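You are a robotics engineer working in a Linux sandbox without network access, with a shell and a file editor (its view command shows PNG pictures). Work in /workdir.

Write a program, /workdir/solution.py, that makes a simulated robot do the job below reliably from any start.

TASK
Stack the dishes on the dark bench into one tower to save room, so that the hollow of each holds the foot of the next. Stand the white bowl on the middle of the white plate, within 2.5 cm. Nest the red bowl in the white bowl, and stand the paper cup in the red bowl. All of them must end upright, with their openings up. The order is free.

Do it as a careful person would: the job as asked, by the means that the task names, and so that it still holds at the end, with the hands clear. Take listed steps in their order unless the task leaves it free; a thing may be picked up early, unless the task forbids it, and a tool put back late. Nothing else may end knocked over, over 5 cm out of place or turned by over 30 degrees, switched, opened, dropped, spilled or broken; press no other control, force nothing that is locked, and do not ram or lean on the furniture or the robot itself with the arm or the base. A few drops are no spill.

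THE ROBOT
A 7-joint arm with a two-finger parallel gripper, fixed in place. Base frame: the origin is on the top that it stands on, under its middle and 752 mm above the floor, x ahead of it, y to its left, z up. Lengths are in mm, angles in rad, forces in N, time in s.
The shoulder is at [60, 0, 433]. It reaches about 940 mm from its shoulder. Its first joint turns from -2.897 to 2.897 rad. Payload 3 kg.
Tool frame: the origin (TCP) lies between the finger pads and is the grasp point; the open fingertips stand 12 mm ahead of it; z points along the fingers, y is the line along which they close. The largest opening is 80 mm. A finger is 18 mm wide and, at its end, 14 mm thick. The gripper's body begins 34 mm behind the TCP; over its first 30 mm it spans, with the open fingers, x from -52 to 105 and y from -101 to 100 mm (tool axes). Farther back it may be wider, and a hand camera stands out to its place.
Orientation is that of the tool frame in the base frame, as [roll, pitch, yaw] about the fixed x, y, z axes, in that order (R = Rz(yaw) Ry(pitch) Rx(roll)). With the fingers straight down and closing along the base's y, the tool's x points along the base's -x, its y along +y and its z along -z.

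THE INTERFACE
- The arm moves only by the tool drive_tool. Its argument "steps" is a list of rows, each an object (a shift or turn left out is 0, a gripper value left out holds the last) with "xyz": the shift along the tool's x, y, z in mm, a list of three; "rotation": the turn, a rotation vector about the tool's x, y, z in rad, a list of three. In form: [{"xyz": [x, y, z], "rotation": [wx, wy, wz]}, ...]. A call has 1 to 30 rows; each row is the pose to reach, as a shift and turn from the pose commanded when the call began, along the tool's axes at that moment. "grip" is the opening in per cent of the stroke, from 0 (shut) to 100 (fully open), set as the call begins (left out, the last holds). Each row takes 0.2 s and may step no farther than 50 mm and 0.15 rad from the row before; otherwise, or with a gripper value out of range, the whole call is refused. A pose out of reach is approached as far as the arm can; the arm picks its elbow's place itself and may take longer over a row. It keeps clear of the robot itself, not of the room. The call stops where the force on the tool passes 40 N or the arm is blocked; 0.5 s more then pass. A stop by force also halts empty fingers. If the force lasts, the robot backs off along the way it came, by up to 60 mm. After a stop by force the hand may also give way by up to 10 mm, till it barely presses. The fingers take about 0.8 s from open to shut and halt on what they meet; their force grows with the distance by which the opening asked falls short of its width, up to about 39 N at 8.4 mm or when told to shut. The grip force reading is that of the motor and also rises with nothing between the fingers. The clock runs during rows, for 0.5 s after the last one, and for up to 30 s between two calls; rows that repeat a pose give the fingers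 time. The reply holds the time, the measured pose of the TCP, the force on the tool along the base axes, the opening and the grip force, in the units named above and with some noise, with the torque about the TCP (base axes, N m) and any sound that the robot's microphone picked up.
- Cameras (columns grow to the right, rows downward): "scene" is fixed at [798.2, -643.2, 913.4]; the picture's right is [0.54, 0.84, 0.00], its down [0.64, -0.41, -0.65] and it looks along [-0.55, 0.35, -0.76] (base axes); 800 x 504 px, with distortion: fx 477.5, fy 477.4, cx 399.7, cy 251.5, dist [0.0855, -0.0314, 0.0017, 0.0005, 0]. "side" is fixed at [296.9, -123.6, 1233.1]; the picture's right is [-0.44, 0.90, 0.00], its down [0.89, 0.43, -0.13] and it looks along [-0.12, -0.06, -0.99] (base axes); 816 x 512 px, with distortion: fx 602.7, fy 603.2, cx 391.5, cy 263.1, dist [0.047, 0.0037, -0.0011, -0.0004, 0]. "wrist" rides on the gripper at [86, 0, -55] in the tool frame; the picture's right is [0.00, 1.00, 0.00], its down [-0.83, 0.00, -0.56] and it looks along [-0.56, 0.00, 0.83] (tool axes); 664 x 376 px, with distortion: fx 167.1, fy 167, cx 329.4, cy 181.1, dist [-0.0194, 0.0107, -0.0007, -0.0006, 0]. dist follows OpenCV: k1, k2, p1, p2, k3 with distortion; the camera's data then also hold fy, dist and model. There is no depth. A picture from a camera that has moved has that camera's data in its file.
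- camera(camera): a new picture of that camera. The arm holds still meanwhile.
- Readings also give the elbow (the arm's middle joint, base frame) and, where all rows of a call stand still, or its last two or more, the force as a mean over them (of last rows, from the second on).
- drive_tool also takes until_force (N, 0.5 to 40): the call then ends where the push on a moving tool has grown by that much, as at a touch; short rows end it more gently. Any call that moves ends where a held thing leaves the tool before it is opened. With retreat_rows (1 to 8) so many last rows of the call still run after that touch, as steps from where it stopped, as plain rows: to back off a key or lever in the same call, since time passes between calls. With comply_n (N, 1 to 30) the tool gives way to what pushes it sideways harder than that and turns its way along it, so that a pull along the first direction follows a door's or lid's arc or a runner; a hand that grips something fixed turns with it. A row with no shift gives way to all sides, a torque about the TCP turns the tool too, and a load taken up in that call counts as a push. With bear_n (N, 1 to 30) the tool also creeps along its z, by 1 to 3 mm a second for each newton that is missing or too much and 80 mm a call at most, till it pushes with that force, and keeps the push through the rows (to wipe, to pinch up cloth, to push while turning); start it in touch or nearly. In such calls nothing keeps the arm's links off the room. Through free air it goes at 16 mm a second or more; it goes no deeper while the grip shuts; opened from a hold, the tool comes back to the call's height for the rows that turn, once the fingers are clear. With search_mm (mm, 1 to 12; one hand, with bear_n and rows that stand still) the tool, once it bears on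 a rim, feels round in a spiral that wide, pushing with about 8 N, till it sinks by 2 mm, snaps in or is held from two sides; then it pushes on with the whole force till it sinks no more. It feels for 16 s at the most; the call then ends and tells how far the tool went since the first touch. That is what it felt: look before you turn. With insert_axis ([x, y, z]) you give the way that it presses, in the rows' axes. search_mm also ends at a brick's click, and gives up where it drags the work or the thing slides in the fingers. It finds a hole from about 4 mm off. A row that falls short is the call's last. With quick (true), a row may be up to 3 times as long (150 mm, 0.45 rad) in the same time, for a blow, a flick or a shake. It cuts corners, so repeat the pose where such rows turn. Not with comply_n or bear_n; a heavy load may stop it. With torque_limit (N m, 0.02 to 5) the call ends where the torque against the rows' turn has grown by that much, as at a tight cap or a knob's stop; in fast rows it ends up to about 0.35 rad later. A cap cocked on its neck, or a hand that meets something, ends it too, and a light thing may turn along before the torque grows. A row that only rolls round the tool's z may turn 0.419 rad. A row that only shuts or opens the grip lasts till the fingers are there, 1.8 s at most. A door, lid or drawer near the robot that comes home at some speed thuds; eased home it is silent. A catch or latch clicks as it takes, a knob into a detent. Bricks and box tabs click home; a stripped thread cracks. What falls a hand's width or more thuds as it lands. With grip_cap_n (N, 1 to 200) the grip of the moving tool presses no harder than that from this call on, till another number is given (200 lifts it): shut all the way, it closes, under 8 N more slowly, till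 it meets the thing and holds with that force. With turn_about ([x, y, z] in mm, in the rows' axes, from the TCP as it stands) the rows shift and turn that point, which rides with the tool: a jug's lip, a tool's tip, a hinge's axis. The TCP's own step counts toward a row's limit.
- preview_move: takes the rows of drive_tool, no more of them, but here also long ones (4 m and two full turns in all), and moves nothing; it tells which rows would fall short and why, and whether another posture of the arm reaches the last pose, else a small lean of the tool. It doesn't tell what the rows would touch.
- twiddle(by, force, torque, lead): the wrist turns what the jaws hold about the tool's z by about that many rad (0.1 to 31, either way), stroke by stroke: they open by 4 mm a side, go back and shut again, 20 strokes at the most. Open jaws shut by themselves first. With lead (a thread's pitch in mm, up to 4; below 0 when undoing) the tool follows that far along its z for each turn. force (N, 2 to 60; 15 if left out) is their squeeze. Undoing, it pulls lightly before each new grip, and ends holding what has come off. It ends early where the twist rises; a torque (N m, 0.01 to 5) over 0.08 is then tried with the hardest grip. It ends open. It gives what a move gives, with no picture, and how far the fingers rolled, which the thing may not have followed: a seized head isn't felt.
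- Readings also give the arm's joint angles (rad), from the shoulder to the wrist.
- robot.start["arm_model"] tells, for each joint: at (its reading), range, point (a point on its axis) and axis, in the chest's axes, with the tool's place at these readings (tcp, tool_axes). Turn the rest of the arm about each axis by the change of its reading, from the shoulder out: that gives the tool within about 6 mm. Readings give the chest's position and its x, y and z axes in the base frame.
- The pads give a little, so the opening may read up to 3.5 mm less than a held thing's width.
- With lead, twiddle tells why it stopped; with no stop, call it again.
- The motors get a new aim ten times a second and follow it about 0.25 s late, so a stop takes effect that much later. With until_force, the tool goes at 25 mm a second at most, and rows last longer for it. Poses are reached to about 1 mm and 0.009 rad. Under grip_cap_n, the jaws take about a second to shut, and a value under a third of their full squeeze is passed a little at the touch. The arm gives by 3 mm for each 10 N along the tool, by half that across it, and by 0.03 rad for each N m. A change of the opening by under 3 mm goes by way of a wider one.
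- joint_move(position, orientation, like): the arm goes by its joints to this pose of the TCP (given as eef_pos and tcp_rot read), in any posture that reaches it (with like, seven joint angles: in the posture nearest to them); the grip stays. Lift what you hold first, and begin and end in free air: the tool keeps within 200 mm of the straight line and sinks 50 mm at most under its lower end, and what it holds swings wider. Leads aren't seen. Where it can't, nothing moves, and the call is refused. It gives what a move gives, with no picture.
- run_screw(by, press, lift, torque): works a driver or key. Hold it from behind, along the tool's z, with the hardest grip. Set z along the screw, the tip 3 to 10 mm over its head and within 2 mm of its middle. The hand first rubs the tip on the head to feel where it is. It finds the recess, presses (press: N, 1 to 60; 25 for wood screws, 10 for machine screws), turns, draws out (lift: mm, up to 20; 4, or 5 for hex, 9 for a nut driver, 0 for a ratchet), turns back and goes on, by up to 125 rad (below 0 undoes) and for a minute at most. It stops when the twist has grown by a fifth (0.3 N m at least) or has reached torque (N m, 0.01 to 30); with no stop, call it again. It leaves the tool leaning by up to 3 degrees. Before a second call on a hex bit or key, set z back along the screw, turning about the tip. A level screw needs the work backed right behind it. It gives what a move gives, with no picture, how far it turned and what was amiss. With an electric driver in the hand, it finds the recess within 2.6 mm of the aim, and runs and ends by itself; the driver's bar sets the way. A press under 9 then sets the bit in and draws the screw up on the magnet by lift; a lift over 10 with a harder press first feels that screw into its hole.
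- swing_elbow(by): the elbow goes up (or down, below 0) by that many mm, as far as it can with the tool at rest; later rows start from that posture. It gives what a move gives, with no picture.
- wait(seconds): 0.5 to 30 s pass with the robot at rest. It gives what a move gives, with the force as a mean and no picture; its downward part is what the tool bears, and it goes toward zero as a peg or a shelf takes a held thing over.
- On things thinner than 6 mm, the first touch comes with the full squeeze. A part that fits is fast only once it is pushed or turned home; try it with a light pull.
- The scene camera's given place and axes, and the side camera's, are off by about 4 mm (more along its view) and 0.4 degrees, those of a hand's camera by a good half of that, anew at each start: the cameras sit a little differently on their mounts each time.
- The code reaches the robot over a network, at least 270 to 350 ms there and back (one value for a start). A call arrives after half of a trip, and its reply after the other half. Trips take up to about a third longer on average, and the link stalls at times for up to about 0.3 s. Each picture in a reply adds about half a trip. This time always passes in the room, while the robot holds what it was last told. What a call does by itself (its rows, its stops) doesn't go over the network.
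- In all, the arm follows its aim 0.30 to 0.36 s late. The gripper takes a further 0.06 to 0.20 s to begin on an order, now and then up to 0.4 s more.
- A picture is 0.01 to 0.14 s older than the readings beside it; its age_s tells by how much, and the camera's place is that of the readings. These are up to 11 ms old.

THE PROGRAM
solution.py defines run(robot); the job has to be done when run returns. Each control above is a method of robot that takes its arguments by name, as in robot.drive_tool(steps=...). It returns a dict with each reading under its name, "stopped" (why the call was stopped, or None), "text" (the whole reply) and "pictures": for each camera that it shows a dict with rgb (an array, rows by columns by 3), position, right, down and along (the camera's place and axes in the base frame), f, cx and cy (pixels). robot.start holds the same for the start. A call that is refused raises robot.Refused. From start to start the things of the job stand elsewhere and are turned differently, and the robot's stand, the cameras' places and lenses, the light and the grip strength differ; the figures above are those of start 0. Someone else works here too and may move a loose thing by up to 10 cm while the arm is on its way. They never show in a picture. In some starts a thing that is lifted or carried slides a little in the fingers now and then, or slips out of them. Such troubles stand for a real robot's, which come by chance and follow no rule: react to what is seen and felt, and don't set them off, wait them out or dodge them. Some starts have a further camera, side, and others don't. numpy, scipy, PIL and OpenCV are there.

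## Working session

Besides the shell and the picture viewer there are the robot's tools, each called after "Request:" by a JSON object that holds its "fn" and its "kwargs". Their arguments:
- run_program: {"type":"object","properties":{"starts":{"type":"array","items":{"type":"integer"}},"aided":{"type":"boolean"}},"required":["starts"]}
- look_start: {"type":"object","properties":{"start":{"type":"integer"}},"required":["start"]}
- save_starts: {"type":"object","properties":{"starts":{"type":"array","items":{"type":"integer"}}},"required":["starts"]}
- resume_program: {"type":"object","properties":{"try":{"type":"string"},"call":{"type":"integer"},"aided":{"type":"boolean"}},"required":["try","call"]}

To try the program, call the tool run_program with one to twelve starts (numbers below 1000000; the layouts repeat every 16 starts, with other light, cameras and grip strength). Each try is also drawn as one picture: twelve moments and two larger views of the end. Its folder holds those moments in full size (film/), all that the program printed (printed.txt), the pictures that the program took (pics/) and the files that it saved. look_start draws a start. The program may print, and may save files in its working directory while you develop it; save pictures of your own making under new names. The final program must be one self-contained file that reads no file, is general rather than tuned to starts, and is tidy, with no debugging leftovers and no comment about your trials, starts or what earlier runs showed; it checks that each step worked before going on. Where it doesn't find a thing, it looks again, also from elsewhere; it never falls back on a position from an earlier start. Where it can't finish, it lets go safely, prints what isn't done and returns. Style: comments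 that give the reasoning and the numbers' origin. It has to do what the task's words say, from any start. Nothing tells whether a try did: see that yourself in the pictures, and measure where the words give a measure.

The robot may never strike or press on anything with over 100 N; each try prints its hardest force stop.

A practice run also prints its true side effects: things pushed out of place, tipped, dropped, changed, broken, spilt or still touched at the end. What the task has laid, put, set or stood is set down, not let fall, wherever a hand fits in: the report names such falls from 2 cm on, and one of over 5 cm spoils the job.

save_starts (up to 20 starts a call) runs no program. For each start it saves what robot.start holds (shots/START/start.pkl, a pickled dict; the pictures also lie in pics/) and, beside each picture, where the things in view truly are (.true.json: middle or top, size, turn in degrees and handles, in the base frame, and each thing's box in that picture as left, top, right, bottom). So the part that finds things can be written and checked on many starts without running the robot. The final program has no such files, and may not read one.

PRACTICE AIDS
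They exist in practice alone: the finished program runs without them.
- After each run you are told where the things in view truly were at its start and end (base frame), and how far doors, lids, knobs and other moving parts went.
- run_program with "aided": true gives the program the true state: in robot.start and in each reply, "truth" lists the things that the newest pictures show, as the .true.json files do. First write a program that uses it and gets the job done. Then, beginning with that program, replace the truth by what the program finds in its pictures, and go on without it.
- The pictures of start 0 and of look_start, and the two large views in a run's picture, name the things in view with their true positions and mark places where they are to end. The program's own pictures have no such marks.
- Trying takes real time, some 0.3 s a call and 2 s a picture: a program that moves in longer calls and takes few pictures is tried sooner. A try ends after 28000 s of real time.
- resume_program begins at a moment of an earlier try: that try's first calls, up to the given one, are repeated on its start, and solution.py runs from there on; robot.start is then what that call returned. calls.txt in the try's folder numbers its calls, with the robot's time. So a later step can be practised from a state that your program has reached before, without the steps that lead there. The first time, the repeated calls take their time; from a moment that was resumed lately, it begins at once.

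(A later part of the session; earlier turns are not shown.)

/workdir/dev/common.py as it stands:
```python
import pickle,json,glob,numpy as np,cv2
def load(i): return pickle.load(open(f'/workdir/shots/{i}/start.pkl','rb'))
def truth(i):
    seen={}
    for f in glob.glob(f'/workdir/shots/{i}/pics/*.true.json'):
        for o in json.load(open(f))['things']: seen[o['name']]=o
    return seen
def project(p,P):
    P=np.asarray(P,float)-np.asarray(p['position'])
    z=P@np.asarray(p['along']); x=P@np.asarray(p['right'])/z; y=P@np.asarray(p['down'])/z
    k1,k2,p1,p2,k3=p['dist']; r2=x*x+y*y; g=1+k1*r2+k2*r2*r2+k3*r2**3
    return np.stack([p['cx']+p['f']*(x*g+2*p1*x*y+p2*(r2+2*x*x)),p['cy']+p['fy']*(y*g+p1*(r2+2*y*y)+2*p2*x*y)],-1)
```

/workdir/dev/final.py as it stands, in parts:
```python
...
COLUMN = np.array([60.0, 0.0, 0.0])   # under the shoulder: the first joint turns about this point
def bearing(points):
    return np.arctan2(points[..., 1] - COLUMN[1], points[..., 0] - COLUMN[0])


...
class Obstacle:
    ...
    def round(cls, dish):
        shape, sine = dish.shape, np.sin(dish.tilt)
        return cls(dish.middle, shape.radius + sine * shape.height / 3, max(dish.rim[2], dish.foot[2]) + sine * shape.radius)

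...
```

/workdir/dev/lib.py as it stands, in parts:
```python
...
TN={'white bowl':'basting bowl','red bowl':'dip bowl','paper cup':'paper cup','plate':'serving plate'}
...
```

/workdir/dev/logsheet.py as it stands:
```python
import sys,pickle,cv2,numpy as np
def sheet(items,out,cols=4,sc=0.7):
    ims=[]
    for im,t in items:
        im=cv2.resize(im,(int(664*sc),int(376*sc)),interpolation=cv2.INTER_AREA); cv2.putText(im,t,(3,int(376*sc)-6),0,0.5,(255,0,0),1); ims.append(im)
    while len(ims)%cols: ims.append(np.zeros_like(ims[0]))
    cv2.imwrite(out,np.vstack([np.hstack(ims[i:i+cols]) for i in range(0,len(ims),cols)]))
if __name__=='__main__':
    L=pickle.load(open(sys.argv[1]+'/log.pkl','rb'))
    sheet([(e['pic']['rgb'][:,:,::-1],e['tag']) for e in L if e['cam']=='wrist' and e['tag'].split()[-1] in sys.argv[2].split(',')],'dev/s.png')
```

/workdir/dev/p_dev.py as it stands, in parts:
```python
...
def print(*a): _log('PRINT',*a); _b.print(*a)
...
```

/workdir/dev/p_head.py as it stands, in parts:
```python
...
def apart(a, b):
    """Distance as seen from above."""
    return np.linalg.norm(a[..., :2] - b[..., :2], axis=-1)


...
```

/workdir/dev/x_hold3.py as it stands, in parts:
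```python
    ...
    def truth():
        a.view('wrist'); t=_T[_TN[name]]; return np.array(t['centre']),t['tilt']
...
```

```bash
cd /workdir && for d in runs/013_* runs/012_*; do echo $d; cat $d/printed.txt; done; sed -n 1,200p runs/009_start35/log.txt | cut -c1-230
```

```text
runs/013_start39
23N d27 DROP row 11 moved 23 t0; 20:3.1; d27 DROP None moved 13 t0; 20:2.9; 27:2.6; 20:2.9; 27:3.2; 20:2.6; d27 DROP row 16 moved 45 t0; 20:4.5; d27 DROP row 12 moved 23 t0; 20:2.6
runs/013_start44
25N 20:4.5; 27:4.3; 20:4.6; 27:4.2; 20:4.1; 27:4.2; 20:4.0; 27:3.9; 20:3.8; 27:3.2; 20:2.9; 27:3.5
runs/013_start45
43N 20:4.3; d27 DROP row 10 moved 4 t0; 20:3.1; 27:2.8; 20:2.6; 27:2.8; 20:3.3; d27 DROP row 15 moved 13 t0; d20 [0, 3, 0] t4 w2.5; 27:4.0; 20:3.9; 27:3.9
runs/013_start47
21N 20:4.0; 27:4.0; 20:4.1; 27:4.0; 20:3.9; 27:3.7; 20:3.1; 27:2.7; 20:3.0; 27:3.7; 20:3.1; 27:2.5
runs/013_start48
20N 27:4.3; 20:4.9; 27:4.4; 20:4.4; 27:4.4; 20:4.4; 27:4.5; 20:4.6; 27:4.6; 20:4.6; 27:4.3; 20:4.4
runs/013_start56
44N 27:4.3; 20:4.2; 27:4.2; 20:4.1; 27:4.3; 20:4.5; 27:4.4; 20:4.3; 27:4.2; 20:4.2; 27:4.2; 20:4.2
runs/013_start58
22N 27:4.6; 20:4.7; 27:4.5; 20:4.3; 27:4.6; 20:4.4; 27:4.5; 20:4.5; 27:4.6; 20:4.5; 27:4.6; 20:4.4
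runs/013_start64
26N 20:3.8; 27:3.6; 20:3.7; 27:3.3; 20:3.5; 27:2.9; 20:2.8; 27:2.7; 20:2.7; d27 [-2, -1, -1] t5 w3.4; 20:4.3; 27:4.3
runs/012_start39
23N d18/0.30 z-3 t2 w10; d20/0.30 z0 t1 w10; d22/0.30 z-32 t31 w13; d20/0.22 z-12 t11 w10; d22/0.22 z-8 t7 w10; d24/0.30 z-21 t21 w11; d18/0.30 z0 t1 w10; d20/0.30 z-5 t6 w11; d22/0.30 z-29 t29 w12; d20/0.22 z-6 t5 w10; d22/0.22 z-8 t8 w10; d24/0.30 z-26 t28 w11
runs/012_start44
25N d18/0.30 z0 t1 w12; d20/0.30 z-1 t2 w11; d22/0.30 z-29 t28 w12; d20/0.22 z-6 t6 w10; d22/0.22 z-14 t8 w11; d24/0.30 z-17 t16 w10; d18/0.30 z-1 t1 w10; d20/0.30 z0 t1 w10; d22/0.30 z-7 t7 w11; d20/0.22 z-7 t6 w10; d22/0.22 z-6 t6 w10; d24/0.30 z-20 t19 w11
runs/012_start45
43N d18/0.30 z0 t2 w11; d20/0.30 z-1 t3 w10; d22/0.30 z-1 t1 w10; d20/0.22 z-6 t6 w10; d22/0.22 z-8 t8 w10; d24/0.30 z-6 t6 w10; d18/0.30 z0 t1 w10; d20/0.30 z0 t1 w10; d22/0.30 z-2 t4 w10; d20/0.22 z-5 t6 w10; d22/0.22 z-10 t6 w10; d24/0.30 z-7 t8 w10
runs/012_start47
21N d18/0.30 z0 t1 w12; d20/0.30 z-2 t3 w11; d22/0.30 z-4 t4 w12; d20/0.22 z-31 t26 w14; d22/0.22 z-8 t8 w10; d24/0.30 z-28 t28 w11; d18/0.30 z-2 t2 w10; d20/0.30 z-1 t2 w10; d22/0.30 z-2 t3 w10; d20/0.22 z-6 t6 w10; d22/0.22 z-7 t6 w10; d24/0.30 z-24 t24 w11
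runs/012_start48
20N d18/0.30 z0 t2 w12; d20/0.30 z-6 t4 w10; d22/0.30 z-28 t29 w12; d20/0.22 z-34 t31 w15; d22/0.22 z-10 t10 w11; d24/0.30 z-20 t19 w11; d18/0.30 z-1 t1 w10; d20/0.30 z-26 t18 w14; d22/0.30 z-2 t3 w11; d20/0.22 z-27 t28 w12; d22/0.22 z-14 t14 w11; d24/0.30 z-27 t27 w11
runs/012_start56
43N d18/0.30 z-1 t2 w10; d20/0.30 z-1 t1 w10; d22/0.30 z-27 t24 w12; d20/0.22 z-6 t6 w10; d22/0.22 z-9 t8 w10; d24/0.30 z-13 t13 w10; d18/0.30 z0 t1 w10; d20/0.30 z-4 t1 w9; d22/0.30 z-3 t4 w10; d20/0.22 z-5 t5 w10; d22/0.22 z-7 t7 w10; d24/0.30 z-4 t5 w10
runs/012_start58
22N d18/0.30 z-1 t2 w11; d20/0.30 z-30 t25 w15; d22/0.30 z-4 t4 w10; d20/0.22 z-7 t7 w10; d22/0.22 z-7 t7 w10; d24/0.30 z-25 t24 w11; d18/0.30 z-2 t2 w10; d20/0.30 z-1 t2 w10; d22/0.30 z-29 t29 w12; d20/0.22 z-8 t9 w11; d22/0.22 z-7 t7 w10; d24/0.30 z-23 t24 w11
runs/012_start64
26N d18/0.30 z-1 t1 w11; d20/0.30 z-2 t2 w11; d22/0.30 z-4 t5 w11; d20/0.22 z-8 t7 w11; d22/0.22 z-12 t12 w11; d24/0.30 z-24 t25 w11; d18/0.30 z0 t1 w10; d20/0.30 z-3 t3 w10; d22/0.30 z-10 t10 w11; d20/0.22 z-11 t10 w10; d22/0.22 z-7 t7 w10; d24/0.30 z-25 t25 w11
0 init.__init__.__init__ 0.0 [426.6, -231.1, 378.5] F [-1.1, 0.1, -0.4] T [0.03, -0.01, -0.03] w 79.9 0.0 [0.12, -0.35, -0.67, 2.51, -0.27, 0.93, -0.35]  
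1 PIC scene
2 PIC side
3 PIC wrist
   best plate foot [322.0, -195.0, 0.0] tilt 0.0 m 0.99 err [-3.0, 3.0, 0.0] tt 0 [0.99, 0.46, 0.98, 0.46, 0.98]
   SEE plate foot [322.0, -195.0, 0.0] tilt 0.0 m 0.99 err [-3.0, 3.0, 0.0] tt 0
   best white bowl foot [367.5, 282.6, 0.0] tilt 0.0 m 0.90 err [-3.5, 2.6, 0.0] tt 0 [0.9, 0.28, 0.9, 0.9, 0.28]
   SEE white bowl foot [367.5, 282.6, 0.0] tilt 0.0 m 0.90 err [-3.5, 2.6, 0.0] tt 0
   best red bowl foot [388.6, -456.9, 0.0] tilt 0.0 m 0.92 err [-2.4, 6.1, 0.0] tt 0 [0.92, 0.28, 0.92, 0.92, 0.28]
   SEE red bowl foot [388.6, -456.9, 0.0] tilt 0.0 m 0.92 err [-2.4, 6.1, 0.0] tt 0
   best paper cup foot [36.2, -348.5, 0.0] tilt 0.0 m 0.94 err [-0.8, 5.5, 0.0] tt 0 [0.94, 0.94, 0.39, 0.94, 0.94]
   SEE paper cup foot [36.2, -348.5, 0.0] tilt 0.0 m 0.94 err [-0.8, 5.5, 0.0] tt 0
4 pick.approach.travel 10.8 [461.6, 239.0, 154.7] F [-0.4, -0.4, 0.3] T [0.01, -0.05, -0.01] w 48.0 0.0 [0.78, 0.4, -0.27, 2.34, 0.57, 0.68, -1.12]  
5 PIC wrist
   SEE white bowl foot [372.1, 281.9, 0.0] tilt 1.7 m 0.93 err [1.9, 1.3, -0.0] tt 0
6 pick.approach 12.7 [449.7, 246.8, 95.6] F [0.4, -1.4, 0.8] T [0.0, -0.01, 0.0] w 48.0 0.0 [0.73, 0.55, -0.18, 2.3, 0.69, 0.57, -1.19]  
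7 PIC wrist
   SEE white bowl foot [372.0, 281.7, 0.0] tilt 0.7 m 0.92 err [1.4, 1.5, -0.0] tt 0
8 pick 16.1 [435.1, 250.4, 52.7] F [0.0, -0.1, -1.0] T [0.01, 0.0, 0.0] w 48.0 0.0 [0.72, 0.66, -0.13, 2.28, 0.78, 0.49, -1.26]  
9 pick.grip 17.6 [434.9, 250.3, 52.7] F [-0.5, -0.24, 0.05] T [0.03, -0.02, 0.09] w 10.9 21.2 [0.72, 0.66, -0.12, 2.28, 0.78, 0.49, -1.26]  
   HOLD white bowl foot [372.7, 281.3, -0.0] tilt 0.0 m 0.92 err [1.7, 1.3, -0.0] tt 0 
10 carry 22.8 [307.0, -263.8, 114.9] F [-0.3, -0.8, -3.5] T [-0.23, 0.06, -0.01] w 10.9 21.0 [-0.07, 0.46, -0.67, 2.59, 1.08, 0.63, -1.51]  
11 PIC wrist
   best white bowl foot [326.2, -196.3, 60.9] tilt 2.0 m 0.72 err [1.7, 0.8, -0.1] tt 1 [0.72, 0.67, 0.52, 0.49, 0.39, 0.42]
   HOLD white bowl foot [326.2, -196.3, 60.9] tilt 2.0 m 0.72 err [1.7, 0.8, -0.1] tt 1 shift [-1.1  0.9  1. ]
   SEE plate foot [327.5, -198.2, 0.0] tilt 0.0 m 0.87 err [2.5, -0.2, 0.0] tt 0
12 lower.lower 24.8 [308.1, -265.7, 115.1] F [0.1, 0.6, -3.6] T [-0.2, 0.05, -0.01] w 10.9 21.1 [-0.08, 0.47, -0.67, 2.58, 1.08, 0.64, -1.5]  
13 lower.lower 28.3 [307.3, -263.6, 59.5] F [-0.5, 0.2, -3.2] T [-0.21, 0.05, -0.03] w 10.9 21.2 [-0.16, 0.65, -0.55, 2.49, 1.29, 0.62, -1.66] stopped in row 14: the force on the tool changed by as much as was ask 
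   TOUCH dz 0.5 True
14 release.grip 29.7 [307.3, -263.7, 59.7] F [-0.14, 0.05, -0.6] T [-0.01, 0.0, -0.01] w 23.8 0.1 [-0.16, 0.65, -0.55, 2.49, 1.29, 0.62, -1.66]  
15 release.withdraw 31.2 [303.6, -276.0, 103.6] F [-0.1, -0.9, -0.3] T [-0.04, -0.02, -0.03] w 23.8 0.1 [-0.11, 0.52, -0.66, 2.55, 1.12, 0.64, -1.55]  
16 release.withdraw 32.5 [303.3, -275.3, 153.0] F [0.5, 1.1, 0.7] T [0.02, 0.0, 0.01] w 47.7 0.0 [-0.01, 0.34, -0.8, 2.62, 0.89, 0.65, -1.38]  
17 PIC wrist
   SEE plate foot [327.2, -198.3, 0.0] tilt 0.0 m 0.93 err [2.2, -0.3, 0.0] tt 0
   SEE white bowl foot [326.1, -196.7, 6.0] tilt 0.7 m 0.76 err [1.4, -1.0, 1.0] tt 0
18 pick.approach.travel 36.8 [352.6, -556.2, 160.0] F [-0.9, -0.2, -1.0] T [0.03, -0.04, 0.04] w 47.7 0.1 [-0.54, 0.9, -0.72, 1.65, 0.85, 1.16, -1.28]  
19 pick.approach.travel.raise_elbow 39.1 [352.8, -556.5, 160.2] F [-0.5, 0.2, -0.5] T [-0.01, -0.01, -0.02] w 47.7 0.1 [-1.13, 0.73, -0.01, 1.7, 0.26, 0.95, -0.97]  
20 PIC wrist
   SEE red bowl foot [390.6, -463.5, 0.0] tilt 0.8 m 0.93 err [0.0, -0.6, -0.0] tt 0
21 pick.approach 41.2 [360.8, -544.8, 100.8] F [0.2, -0.9, -0.2] T [0.01, 0.01, 0.0] w 47.7 0.0 [-1.11, 0.83, 0.0, 1.69, 0.28, 0.85, -0.97]  
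22 PIC wrist
   SEE red bowl foot [392.1, -463.0, 0.0] tilt 0.3 m 0.89 err [1.2, -0.0, -0.0] tt 0
23 pick 44.6 [369.2, -529.0, 54.7] F [0.5, 1.0, 0.4] T [0.01, -0.01, -0.01] w 47.7 0.1 [-1.1, 0.92, 0.02, 1.68, 0.3, 0.77, -0.97]  
24 pick.grip 46.2 [368.9, -529.1, 54.5] F [-0.46, -0.01, -0.22] T [0.04, -0.03, 0.08] w 11.8 20.5 [-1.1, 0.92, 0.02, 1.68, 0.3, 0.77, -0.98]  
   HOLD red bowl foot [392.4, -463.0, -0.0] tilt 0.0 m 0.89 err [1.4, -0.0, -0.0] tt 0 
25 carry 49.7 [324.7, -267.6, 165.5] F [-0.4, 0.0, -3.2] T [-0.23, -0.02, 0.02] w 11.7 20.7 [-0.98, 0.2, 0.14, 2.64, 0.34, 0.56, -1.11]  
26 PIC wrist
   HOLD red bowl foot [328.3, -196.0, 110.5] tilt 1.2 m 0.89 err [1.6, 0.7, 0.5] tt 1 shift [-1.1  1.4  1. ]
   SEE plate foot [327.3, -198.0, 0.0] tilt 0.0 m 0.93 err [2.3, 0.0, 0.0] tt 0
   SEE white bowl foot [328.2, -194.0, -0.4] tilt 1.1 m 0.77 err [3.0, 1.4, -5.4] tt 0
27 lower.lower 51.4 [325.4, -265.6, 166.5] F [0.0, -0.9, -2.9] T [-0.21, 0.01, -0.01] w 11.7 20.7 [-0.97, 0.19, 0.14, 2.64, 0.35, 0.56, -1.11]  
28 lower.lower 55.9 [323.9, -264.6, 87.8] F [-0.5, -0.4, -1.9] T [-0.24, 0.02, 0.0] w 11.7 20.9 [-0.98, 0.46, 0.16, 2.58, 0.4, 0.36, -1.18] stopped in row 18: the force on the tool changed by as much as was ask 
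   TOUCH dz 8.2 True
29 release.grip 57.2 [323.9, -264.6, 87.8] F [-0.23, 0.0, -0.5] T [0.0, 0.01, -0.02] w 23.7 0.2 [-0.98, 0.46, 0.16, 2.57, 0.4, 0.36, -1.18]  
30 release.withdraw 58.8 [323.4, -276.5, 130.0] F [1.1, -0.8, 0.3] T [-0.01, 0.01, 0.03] w 23.7 0.1 [-0.98, 0.32, 0.13, 2.59, 0.36, 0.48, -1.15]  
31 release.withdraw 60.1 [323.0, -277.1, 179.6] F [0.7, 0.8, 0.2] T [0.02, 0.03, 0.03] w 47.3 0.0 [-0.97, 0.16, 0.11, 2.62, 0.33, 0.61, -1.11]  
32 PIC wrist
   SEE plate foot [327.5, -198.0, 0.0] tilt 0.0 m 0.97 err [2.5, -0.0, 0.0] tt 0
   SEE red bowl foot [327.2, -193.2, 30.6] tilt 0.8 m 0.79 err [1.6, -0.1, 0.6] tt 0
33 pick.approach.travel 64.3 [23.4, -402.6, 201.7] F [-0.6, -0.5, 0.4] T [0.01, 0.01, -0.04] w 47.3 0.0 [-1.32, 0.12, -0.33, 2.62, 0.11, 0.54, -1.51]  
34 PIC wrist
   SEE paper cup foot [36.7, -355.5, 0.0] tilt 0.6 m 0.97 err [0.0, -1.0, -0.0] tt 0
35 pick.approach 66.3 [27.3, -400.0, 141.5] F [0.0, 0.6, 0.2] T [0.0, 0.02, -0.02] w 47.3 0.0 [-1.4, 0.3, -0.21, 2.61, 0.24, 0.38, -1.6]  
36 PIC wrist
   SEE paper cup foot [37.3, -354.3, 0.0] tilt 0.5 m 0.97 err [0.7, -0.1, -0.0] tt 0
37 pick 69.8 [28.7, -393.4, 91.6] F [0.6, 0.1, -0.2] T [0.0, -0.02, -0.01] w 47.3 0.0 [-1.47, 0.46, -0.12, 2.58, 0.33, 0.25, -1.67]  
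38 pick.grip 71.3 [28.8, -393.3, 91.6] F [-0.16, -0.09, 0.41] T [0.0, -0.04, -0.04] w 4.5 20.8 [-1.47, 0.46, -0.12, 2.57, 0.33, 0.25, -1.67]  
   HOLD paper cup foot [38.1, -353.8, -0.0] tilt 0.0 m 0.97 err [1.1, 0.2, -0.0] tt 0 
39 carry 75.4 [354.7, -219.7, 225.1] F [0.0, -0.7, -0.3] T [0.01, 0.02, 0.01] w 4.5 21.1 [-0.79, -0.05, 0.15, 2.74, 0.04, 0.58, -1.46]  
40 PIC wrist
   best paper cup foot [328.6, -190.4, 131.7] tilt 1.4 m 0.73 err [1.3, 2.9, -2.3] tt 1 [0.73, 0.38, 0.66, 0.42, 0.73, 0.43]
   HOLD paper cup foot [328.6, -190.4, 131.7] tilt 1.4 m 0.73 err [1.3, 2.9, -2.3] tt 1 shift [-2.6 -1.6  1.6]
   SEE plate foot [327.6, -196.4, 0.0] tilt 0.0 m 0.96 err [2.6, 1.6, 0.0] tt 0
   SEE red bowl foot [327.5, -192.0, 28.4] tilt 2.3 m 0.83 err [1.5, 2.4, -1.6] tt 0
41 lower.lower 77.4 [353.6, -222.3, 225.0] F [0.1, -0.4, 0.4] T [-0.04, 0.01, -0.05] w 4.5 20.8 [-0.79, -0.05, 0.15, 2.74, 0.04, 0.58, -1.46]  
42 lower.lower 82.7 [354.2, -220.4, 128.9] F [-0.2, -0.2, 1.5] T [0.06, -0.03, -0.02] w 4.5 20.2 [-0.77, 0.29, 0.1, 2.7, -0.05, 0.28, -1.39] stopped in row 22: the force on the tool changed by as much as was ask 
   TOUCH dz -0.9 True
43 release.grip 84.2 [354.2, -220.4, 128.8] F [0.17, -0.02, 0.36] T [0.0, 0.02, 0.02] w 23.4 0.0 [-0.77, 0.29, 0.1, 2.7, -0.06, 0.28, -1.39]  
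44 release.withdraw 85.8 [357.4, -224.6, 174.6] F [0.7, 0.0, 0.2] T [0.01, 0.01, 0.01] w 23.4 0.0 [-0.79, 0.13, 0.13, 2.72, -0.01, 0.43, -1.43]  
45 release.withdraw 87.1 [357.2, -223.0, 223.2] F [-0.5, -0.4, -0.6] T [-0.03, 0.02, 0.0] w 47.8 0.1 [-0.78, -0.03, 0.14, 2.73, 0.04, 0.57, -1.46]  
46 PIC wrist
   SEE plate foot [327.8, -196.5, 0.0] tilt 0.0 m 0.96 err [2.8, 1.5, 0.0] tt 0
   SEE paper cup foot [327.9, -191.3, 38.2] tilt 0.2 m 0.90 err [1.8, 1.6, 0.2] tt 0
47  89.0 [357.3, -223.5, 273.1] F [0.7, -0.7, 0.0] T [0.01, -0.01, -0.01] w 47.8 0.0 [-0.77, -0.18, 0.13, 2.72, 0.06, 0.74, -1.47]  
48 PIC wrist
   SEE plate foot [327.6, -197.0, 0.0] tilt 0.0 m 0.98 err [2.6, 1.0, 0.0] tt 0
   SEE paper cup foot [327.7, -189.8, 38.9] tilt 1.3 m 0.82 err [1.5, 2.0, 0.9] tt 0
PRINT Done: plate, white bowl, red bowl and paper cup stand in one tower.
```

```bash
cd /workdir/dev && cat > /tmp/a.py <<'E'
import sys; sys.path.insert(0,'/workdir/dev')
from lib import *
for i in range(16):
    T=common.truth(i); s=common.load(i)
    out=[]
    for n,o in T.items():
        c=np.array(o.get('centre',o.get('top',[0,0,0])),float); 
        if apart(c,COLUMN)<1200: out.append('%s b%.1f r%d z%d %s'%(n[:12],bearing(c),apart(c,COLUMN),c[2],'' if n in TN.values() else o.get('size')))
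    print(i,np.round(s['eef_pos']).tolist(),'side' in s['pictures'],' | '.join(out))
E
python /tmp/a.py
```

```text
0 [420.0, -243.0, 359.0] True basting bowl b0.5 r241 z34  | serving plat b-1.4 r315 z13  | dip bowl b-1.2 r672 z34  | paper cup b-1.5 r631 z56 
1 [429.0, 50.0, 350.0] True basting bowl b1.2 r379 z34  | serving plat b0.1 r381 z13  | dip bowl b-0.4 r547 z34  | paper cup b-0.5 r310 z56 
2 [435.0, -28.0, 326.0] True basting bowl b0.6 r291 z34  | serving plat b0.9 r561 z13  | dip bowl b0.8 r886 z34  | paper cup b0.5 r747 z56  | lifting hook b-0.8 r376 z7 [282.0, 126.0, 17.0]
3 [235.0, -370.0, 303.0] True basting bowl b0.7 r418 z34  | serving plat b-0.6 r330 z13  | dip bowl b-1.0 r569 z34  | paper cup b-1.6 r354 z56 
4 [464.0, 140.0, 293.0] True basting bowl b1.6 r511 z34  | serving plat b0.6 r337 z13  | dip bowl b-0.1 r567 z34  | paper cup b-0.5 r374 z56 
5 [482.0, -56.0, 301.0] True basting bowl b1.6 r363 z34  | serving plat b0.3 r269 z13  | dip bowl b-0.7 r483 z34  | paper cup b-1.2 r324 z56 
6 [307.0, 417.0, 365.0] True basting bowl b0.5 r673 z34  | serving plat b0.2 r463 z13  | dip bowl b-1.0 r289 z34  | paper cup b0.9 r383 z56  | lifting hook b1.0 r753 z7 [282.0, 126.0, 17.0] | frying pot b1.4 r796 z194 [412.0, 328.0, 389.0]
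7 [165.0, -437.0, 292.0] True basting bowl b-1.1 r275 z34  | serving plat b-0.6 r582 z13  | dip bowl b-0.7 r875 z34  | paper cup b-1.3 r618 z56 
8 [430.0, -158.0, 286.0] True basting bowl b0.4 r292 z34  | serving plat b0.2 r572 z13  | dip bowl b0.2 r882 z34  | paper cup b-0.1 r793 z56  | lifting hook b-1.4 r323 z7 [282.0, 126.0, 17.0]
9 [282.0, -395.0, 316.0] True basting bowl b0.5 r367 z34  | serving plat b-0.3 r303 z13  | dip bowl b-1.0 r524 z34  | paper cup b-1.5 r417 z56 
10 [532.0, -6.0, 352.0] True basting bowl b1.0 r387 z34  | serving plat b-0.1 r208 z13  | dip bowl b-0.7 r448 z34  | paper cup b-1.4 r278 z56 
11 [510.0, -61.0, 362.0] True basting bowl b0.3 r843 z34  | serving plat b0.5 r433 z13  | dip bowl b-0.1 r314 z34  | paper cup b1.1 r517 z56 
12 [174.0, 419.0, 387.0] True basting bowl b1.2 r575 z34  | serving plat b0.6 r312 z13  | dip bowl b-0.2 r374 z34  | paper cup b-1.0 r226 z56 
13 [435.0, -215.0, 377.0] True basting bowl b-1.7 r482 z34  | serving plat b-1.0 r291 z13  | dip bowl b1.6 r312 z34  | paper cup b0.4 r329 z56 
14 [478.0, 81.0, 320.0] True basting bowl b0.1 r343 z34  | serving plat b0.6 r559 z13  | dip bowl b0.8 r871 z34  | paper cup b0.2 r700 z56  | lifting hook b-0.7 r426 z7 [282.0, 126.0, 17.0]
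15 [475.0, 97.0, 381.0] True basting bowl b-1.3 r426 z34  | serving plat b-0.3 r309 z13  | dip bowl b1.5 r374 z34  | paper cup b0.5 r387 z56 
```

View /workdir/dev/m_side_all.png

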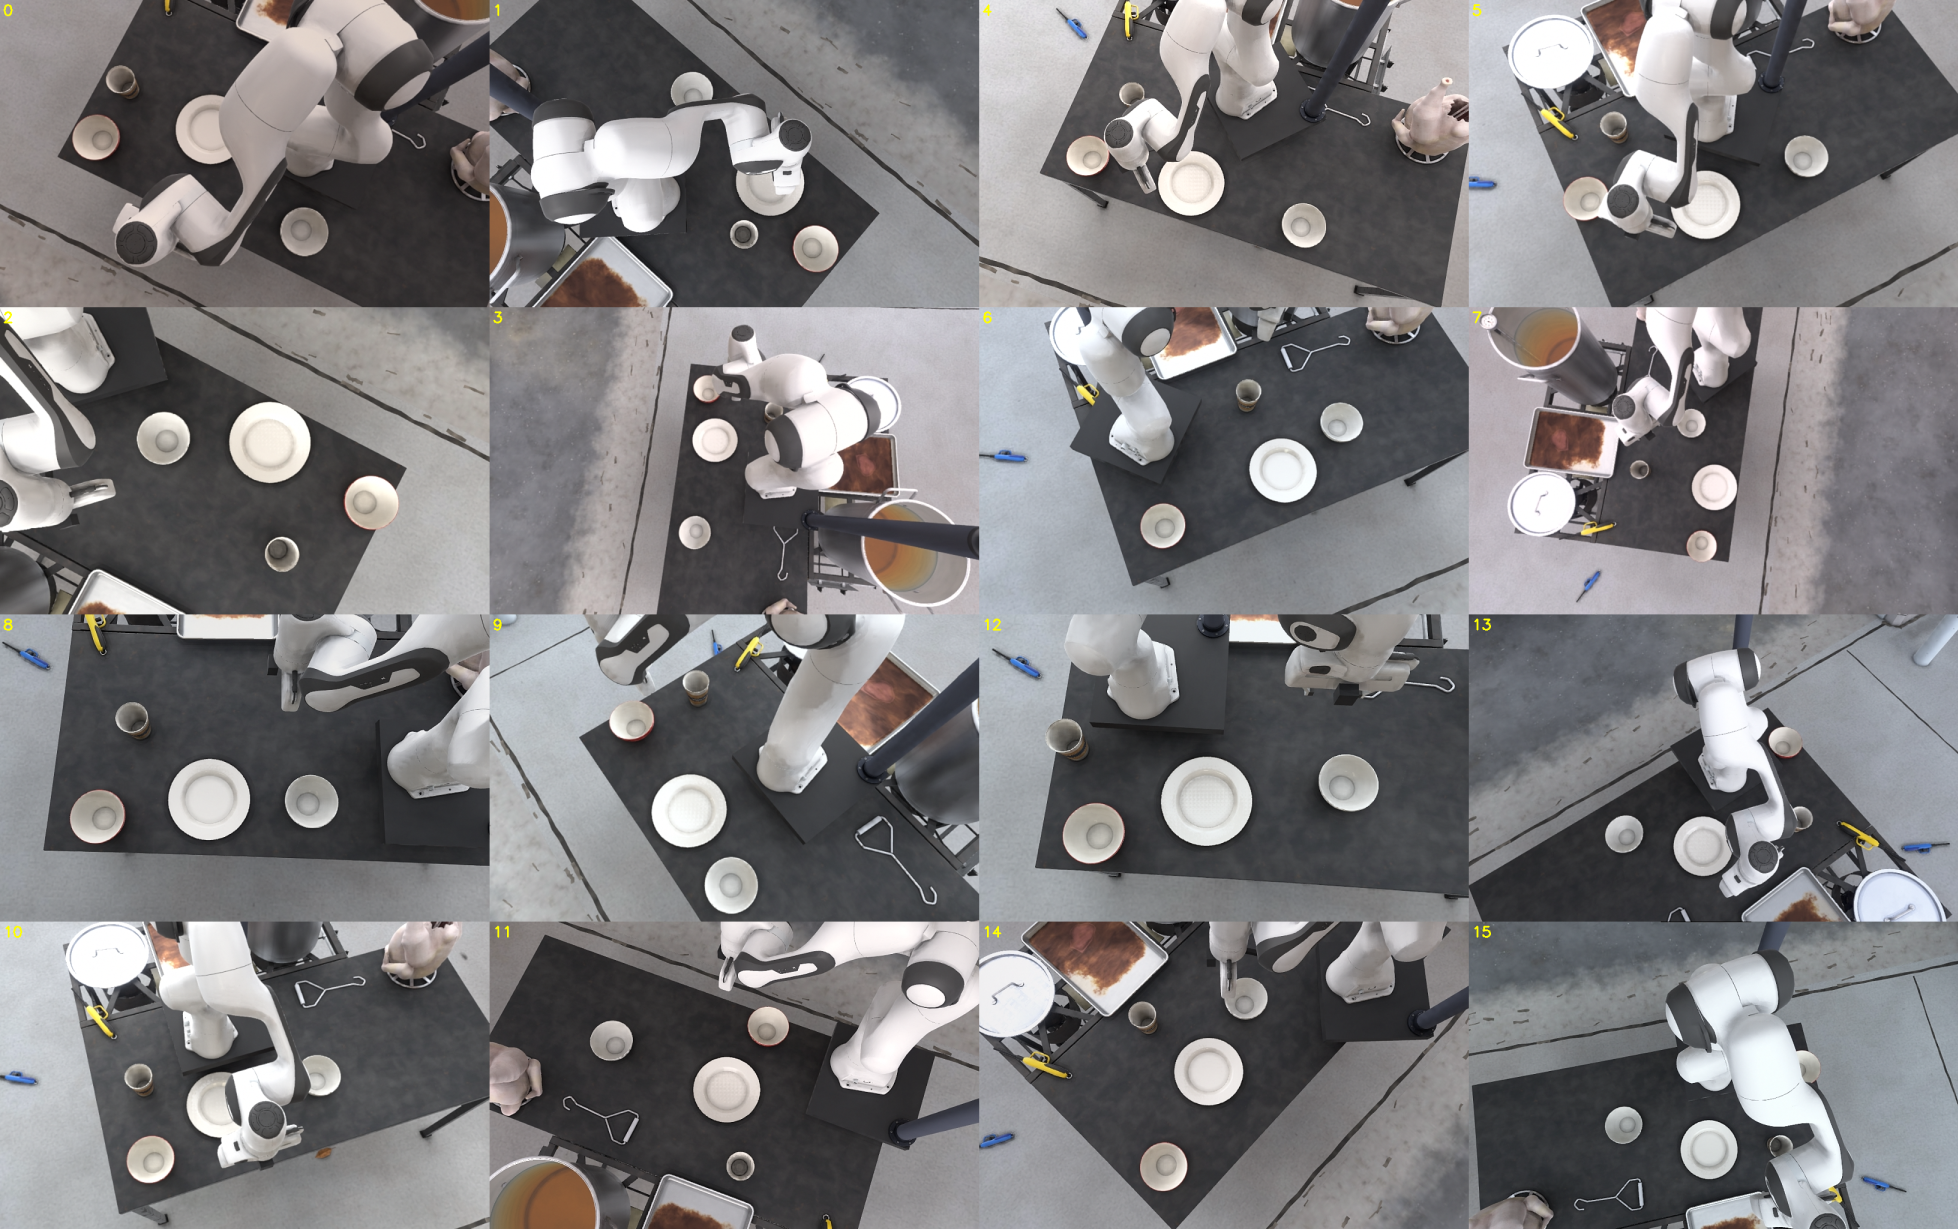

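```bash
cd /workdir && grep -n -v "best\|^   " runs/009_start47/log.txt | cut -c1-210 | sed -n 18,40p; sed -n 20,34p runs/009_start47/calls.txt | cut -c1-160; cat > solution.py <<'E'
def run(robot):
    robot.drive_tool(steps=[{"xyz":[0,0,-30]},{"xyz":[0,0,-60]},{"xyz":[0,0,-90]}], grip=60)
E
```

```text
35:17 lower.lower 34.9 [424.5, -63.3, 108.3] F [-0.6, 0.0, -3.1] T [0.09, -0.21, -0.01] w 11.5 20.6 [-0.48, 0.4, 0.27, 2.56, -0.52, 0.51, 1.55]  
36:18 lower.lower 38.4 [423.5, -63.5, 56.1] F [-0.1, -0.9, -3.2] T [0.07, -0.16, -0.05] w 11.5 21.0 [-0.41, 0.57, 0.18, 2.49, -0.65, 0.42, 1.65] stopped in row 13: the force on the tool changed by as much as wa
38:19 release.grip 39.8 [423.8, -63.5, 56.3] F [0.29, 0.43, -0.71] T [0.02, 0.0, -0.02] w 23.7 0.1 [-0.41, 0.57, 0.18, 2.49, -0.65, 0.42, 1.65]  
39:20 release.withdraw 41.3 [435.3, -59.6, 99.5] F [-0.6, 0.6, -0.1] T [0.04, 0.0, 0.05] w 23.7 0.1 [-0.45, 0.45, 0.26, 2.52, -0.54, 0.52, 1.57]  
40:21 release.withdraw 42.7 [438.0, -59.2, 150.4] F [-0.1, 0.0, -0.1] T [0.02, 0.02, -0.01] w 47.5 0.0 [-0.5, 0.29, 0.34, 2.56, -0.4, 0.62, 1.46]  
41:22 PIC wrist
44:23 pick.approach.travel 49.0 [82.7, 469.4, 157.8] F [0.6, -0.1, -0.2] T [0.0, 0.03, 0.0] w 47.5 0.1 [0.69, 0.61, 0.82, 2.24, -0.69, 0.91, 1.8]  
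45:24 pick.approach.travel.raise_elbow 51.5 [82.6, 469.2, 157.7] F [0.7, -0.1, -0.5] T [0.03, 0.01, 0.0] w 47.5 0.1 [1.54, 0.41, -0.0, 2.28, -0.11, 0.75, 1.4]  
46:25 PIC wrist
48:26 pick.approach 53.5 [78.5, 454.8, 102.6] F [-0.4, -0.4, 0.7] T [0.02, -0.03, 0.0] w 47.5 0.0 [1.55, 0.53, -0.0, 2.29, -0.14, 0.61, 1.42]  
49:27 PIC wrist
51:28 pick 57.0 [84.2, 440.8, 53.4] F [-0.3, 0.0, 0.1] T [-0.01, 0.03, -0.02] w 47.5 0.1 [1.55, 0.65, -0.02, 2.29, -0.16, 0.5, 1.43]  
52:29 pick.grip 58.6 [84.4, 440.6, 53.3] F [0.37, 0.09, 0.09] T [0.0, 0.05, 0.12] w 10.0 21.2 [1.54, 0.65, -0.02, 2.29, -0.16, 0.5, 1.42]  
54:30 carry 64.5 [424.4, -66.9, 164.3] F [0.0, 0.2, -0.6] T [0.01, 0.03, 0.0] w 0.2 16.9 [0.61, 0.28, -0.7, 2.61, 0.19, 0.62, 1.17] stopped in row 24: the held thing left the tool; the commanded pose is 
55:PRINT Setback: the red bowl slipped out of the fingers.
56:31 let_go.release.grip 66.1 [424.3, -66.5, 164.2] F [0.23, 0.03, -0.18] T [-0.01, -0.01, -0.01] w 24.1 0.0 [0.61, 0.28, -0.7, 2.61, 0.19, 0.62, 1.17]  
57:32 let_go.release.withdraw 67.8 [438.0, -63.5, 208.4] F [0.9, 0.1, -0.4] T [0.01, 0.01, -0.01] w 24.1 0.0 [0.66, 0.14, -0.78, 2.58, 0.04, 0.75, 1.28]  
58:33 let_go.release.withdraw 69.2 [437.2, -64.7, 257.4] F [-0.4, 0.6, 0.5] T [0.0, -0.02, -0.03] w 47.9 0.1 [0.66, -0.04, -0.81, 2.57, -0.14, 0.89, 1.41]  
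59:34 PIC scene
60:35 PIC side
61:36 PIC wrist
66:37 pick.approach.travel 81.6 [433.6, 41.1, 209.5] F [0.5, 0.2, -0.1] T [0.0, -0.03, 0.03] w 47.9 0.0 [0.82, 0.04, -0.71, 2.7, 0.13, 0.57, -1.39]  
67:38 pick.approach.travel 84.8 [433.9, 74.4, 159.0] F [0.1, -0.3, 0.4] T [-0.03, -0.01, 0.03] w 47.9 0.0 [0.8, 0.28, -0.52, 2.59, 0.04, 0.59, -2.0]  
20 41.3 s drive_tool
21 42.7 s drive_tool
22 43.0 s camera
23 49.0 s drive_tool
24 51.5 s joint_move
25 51.8 s camera
26 53.5 s drive_tool
27 53.8 s camera
28 57.0 s drive_tool
29 58.6 s drive_tool
30 64.5 s drive_tool
31 66.1 s drive_tool
32 67.8 s drive_tool
33 69.2 s drive_tool
34 69.5 s camera
```

Request:
{"fn": "resume_program", "kwargs": {"try": "009_start47", "call": 30}}

```text
start 47: the program ran to its end; ended at 66 s after 1 calls; force stops 0; side effects: serving dish was pushed out of place; picture: runs/014_start47/film.png
truly, at the start (base frame, mm): basting bowl middle [189.0, -406.0, 34.0], turned 114.0 degrees; serving plate middle [358.0, -83.0, 13.0], turned -28.0 degrees; dip bowl middle [102.0, 372.0, 34.0], turned -23.0 degrees; paper cup middle [396.0, 194.0, 56.0], turned -166.0 degrees; yellow lighter trigger middle [624.0, 360.0, 12.0], slid to -0.0 (shut 0.0, open 9.0); gas lighter middle [648.0, 377.0, 12.0], turned 23.0 degrees; stained sheet pan middle [792.0, -58.0, 13.0], turned 91.0 degrees
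truly, at the end (base frame, mm): basting bowl middle [356.0, -185.0, 39.0], turned 161.0 degrees; serving plate middle [360.0, -146.0, 13.0], turned -33.0 degrees; dip bowl middle [333.0, -38.0, 60.0], turned -110.0 degrees; paper cup middle [398.0, 193.0, 56.0], turned -163.0 degrees; stained sheet pan middle [792.0, -58.0, 13.0], turned 91.0 degrees; lifting hook middle [468.0, -528.0, 7.0], turned -94.0 degrees
truly, parts that move: yellow lighter trigger slides from 0 (shut) to 9 (open) mm: -0 at the start, -0 to -0 on the way, -0 at the end
```

```bash
cd /workdir && grep -n "SEE plate\|PRINT" runs/009_start47/log.txt | cut -c1-140 | head -40
```

```text
6:   SEE plate foot [351.8, -78.3, 0.0] tilt 0.0 m 0.98 err [-6.2, 4.7, 0.0] tt 0
34:   SEE plate foot [360.0, -81.5, 0.0] tilt 0.0 m 0.84 err [2.0, 1.5, 0.0] tt 0
42:   SEE plate foot [359.9, -80.6, 0.0] tilt 0.0 m 0.90 err [1.9, 2.4, 0.0] tt 0
55:PRINT Setback: the red bowl slipped out of the fingers.
75:PRINT Setback: the red bowl isn't where it was.
90:PRINT Setback: the red bowl isn't where it was.
105:PRINT Setback: the red bowl isn't where it was.
124:PRINT Setback: the red bowl slipped out of the fingers.
158:   SEE plate foot [356.8, -115.0, 0.0] tilt 0.0 m 0.96 err [0.8, 3.0, 0.0] tt 0
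161:PRINT Setback: the white bowl doesn't stand right.
189:PRINT Setback: the fingers missed the wall of the white bowl.
208:PRINT Setback: the white bowl isn't where it was.
237:   SEE plate foot [354.5, -115.6, 0.0] tilt 0.0 m 0.99 err [-1.5, 2.4, 0.0] tt 0
245:   SEE plate foot [354.1, -115.6, 0.0] tilt 0.0 m 0.97 err [-1.9, 2.4, 0.0] tt 0
260:   SEE plate foot [353.6, -117.1, 0.0] tilt 0.0 m 0.81 err [-2.4, 0.9, 0.0] tt 0
263:PRINT Setback: the white bowl doesn't stand right.
282:PRINT Setback: the fingers missed the wall of the white bowl.
297:PRINT Setback: the white bowl isn't where it was.
319:   SEE plate foot [354.8, -120.0, 0.0] tilt 0.0 m 0.77 err [-1.2, -2.0, 0.0] tt 0
327:   SEE plate foot [355.0, -120.4, 0.0] tilt 0.0 m 0.81 err [-1.0, -2.4, 0.0] tt 0
343:   SEE plate foot [353.4, -119.6, 0.0] tilt 0.0 m 0.85 err [-2.6, -1.6, 0.0] tt 0
353:   SEE plate foot [353.5, -119.4, 0.0] tilt 0.0 m 0.94 err [-2.5, -1.4, 0.0] tt 0
369:   SEE plate foot [353.2, -119.4, 0.0] tilt 0.0 m 0.95 err [-2.8, -1.4, 0.0] tt 0
378:   SEE plate foot [353.2, -119.4, 0.0] tilt 0.0 m 0.93 err [-2.8, -1.4, 0.0] tt 0
382:   SEE plate foot [353.3, -120.2, 0.0] tilt 0.0 m 0.98 err [-2.7, -2.2, 0.0] tt 0
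384:PRINT Done: plate, white bowl, red bowl and paper cup stand in one tower.
```

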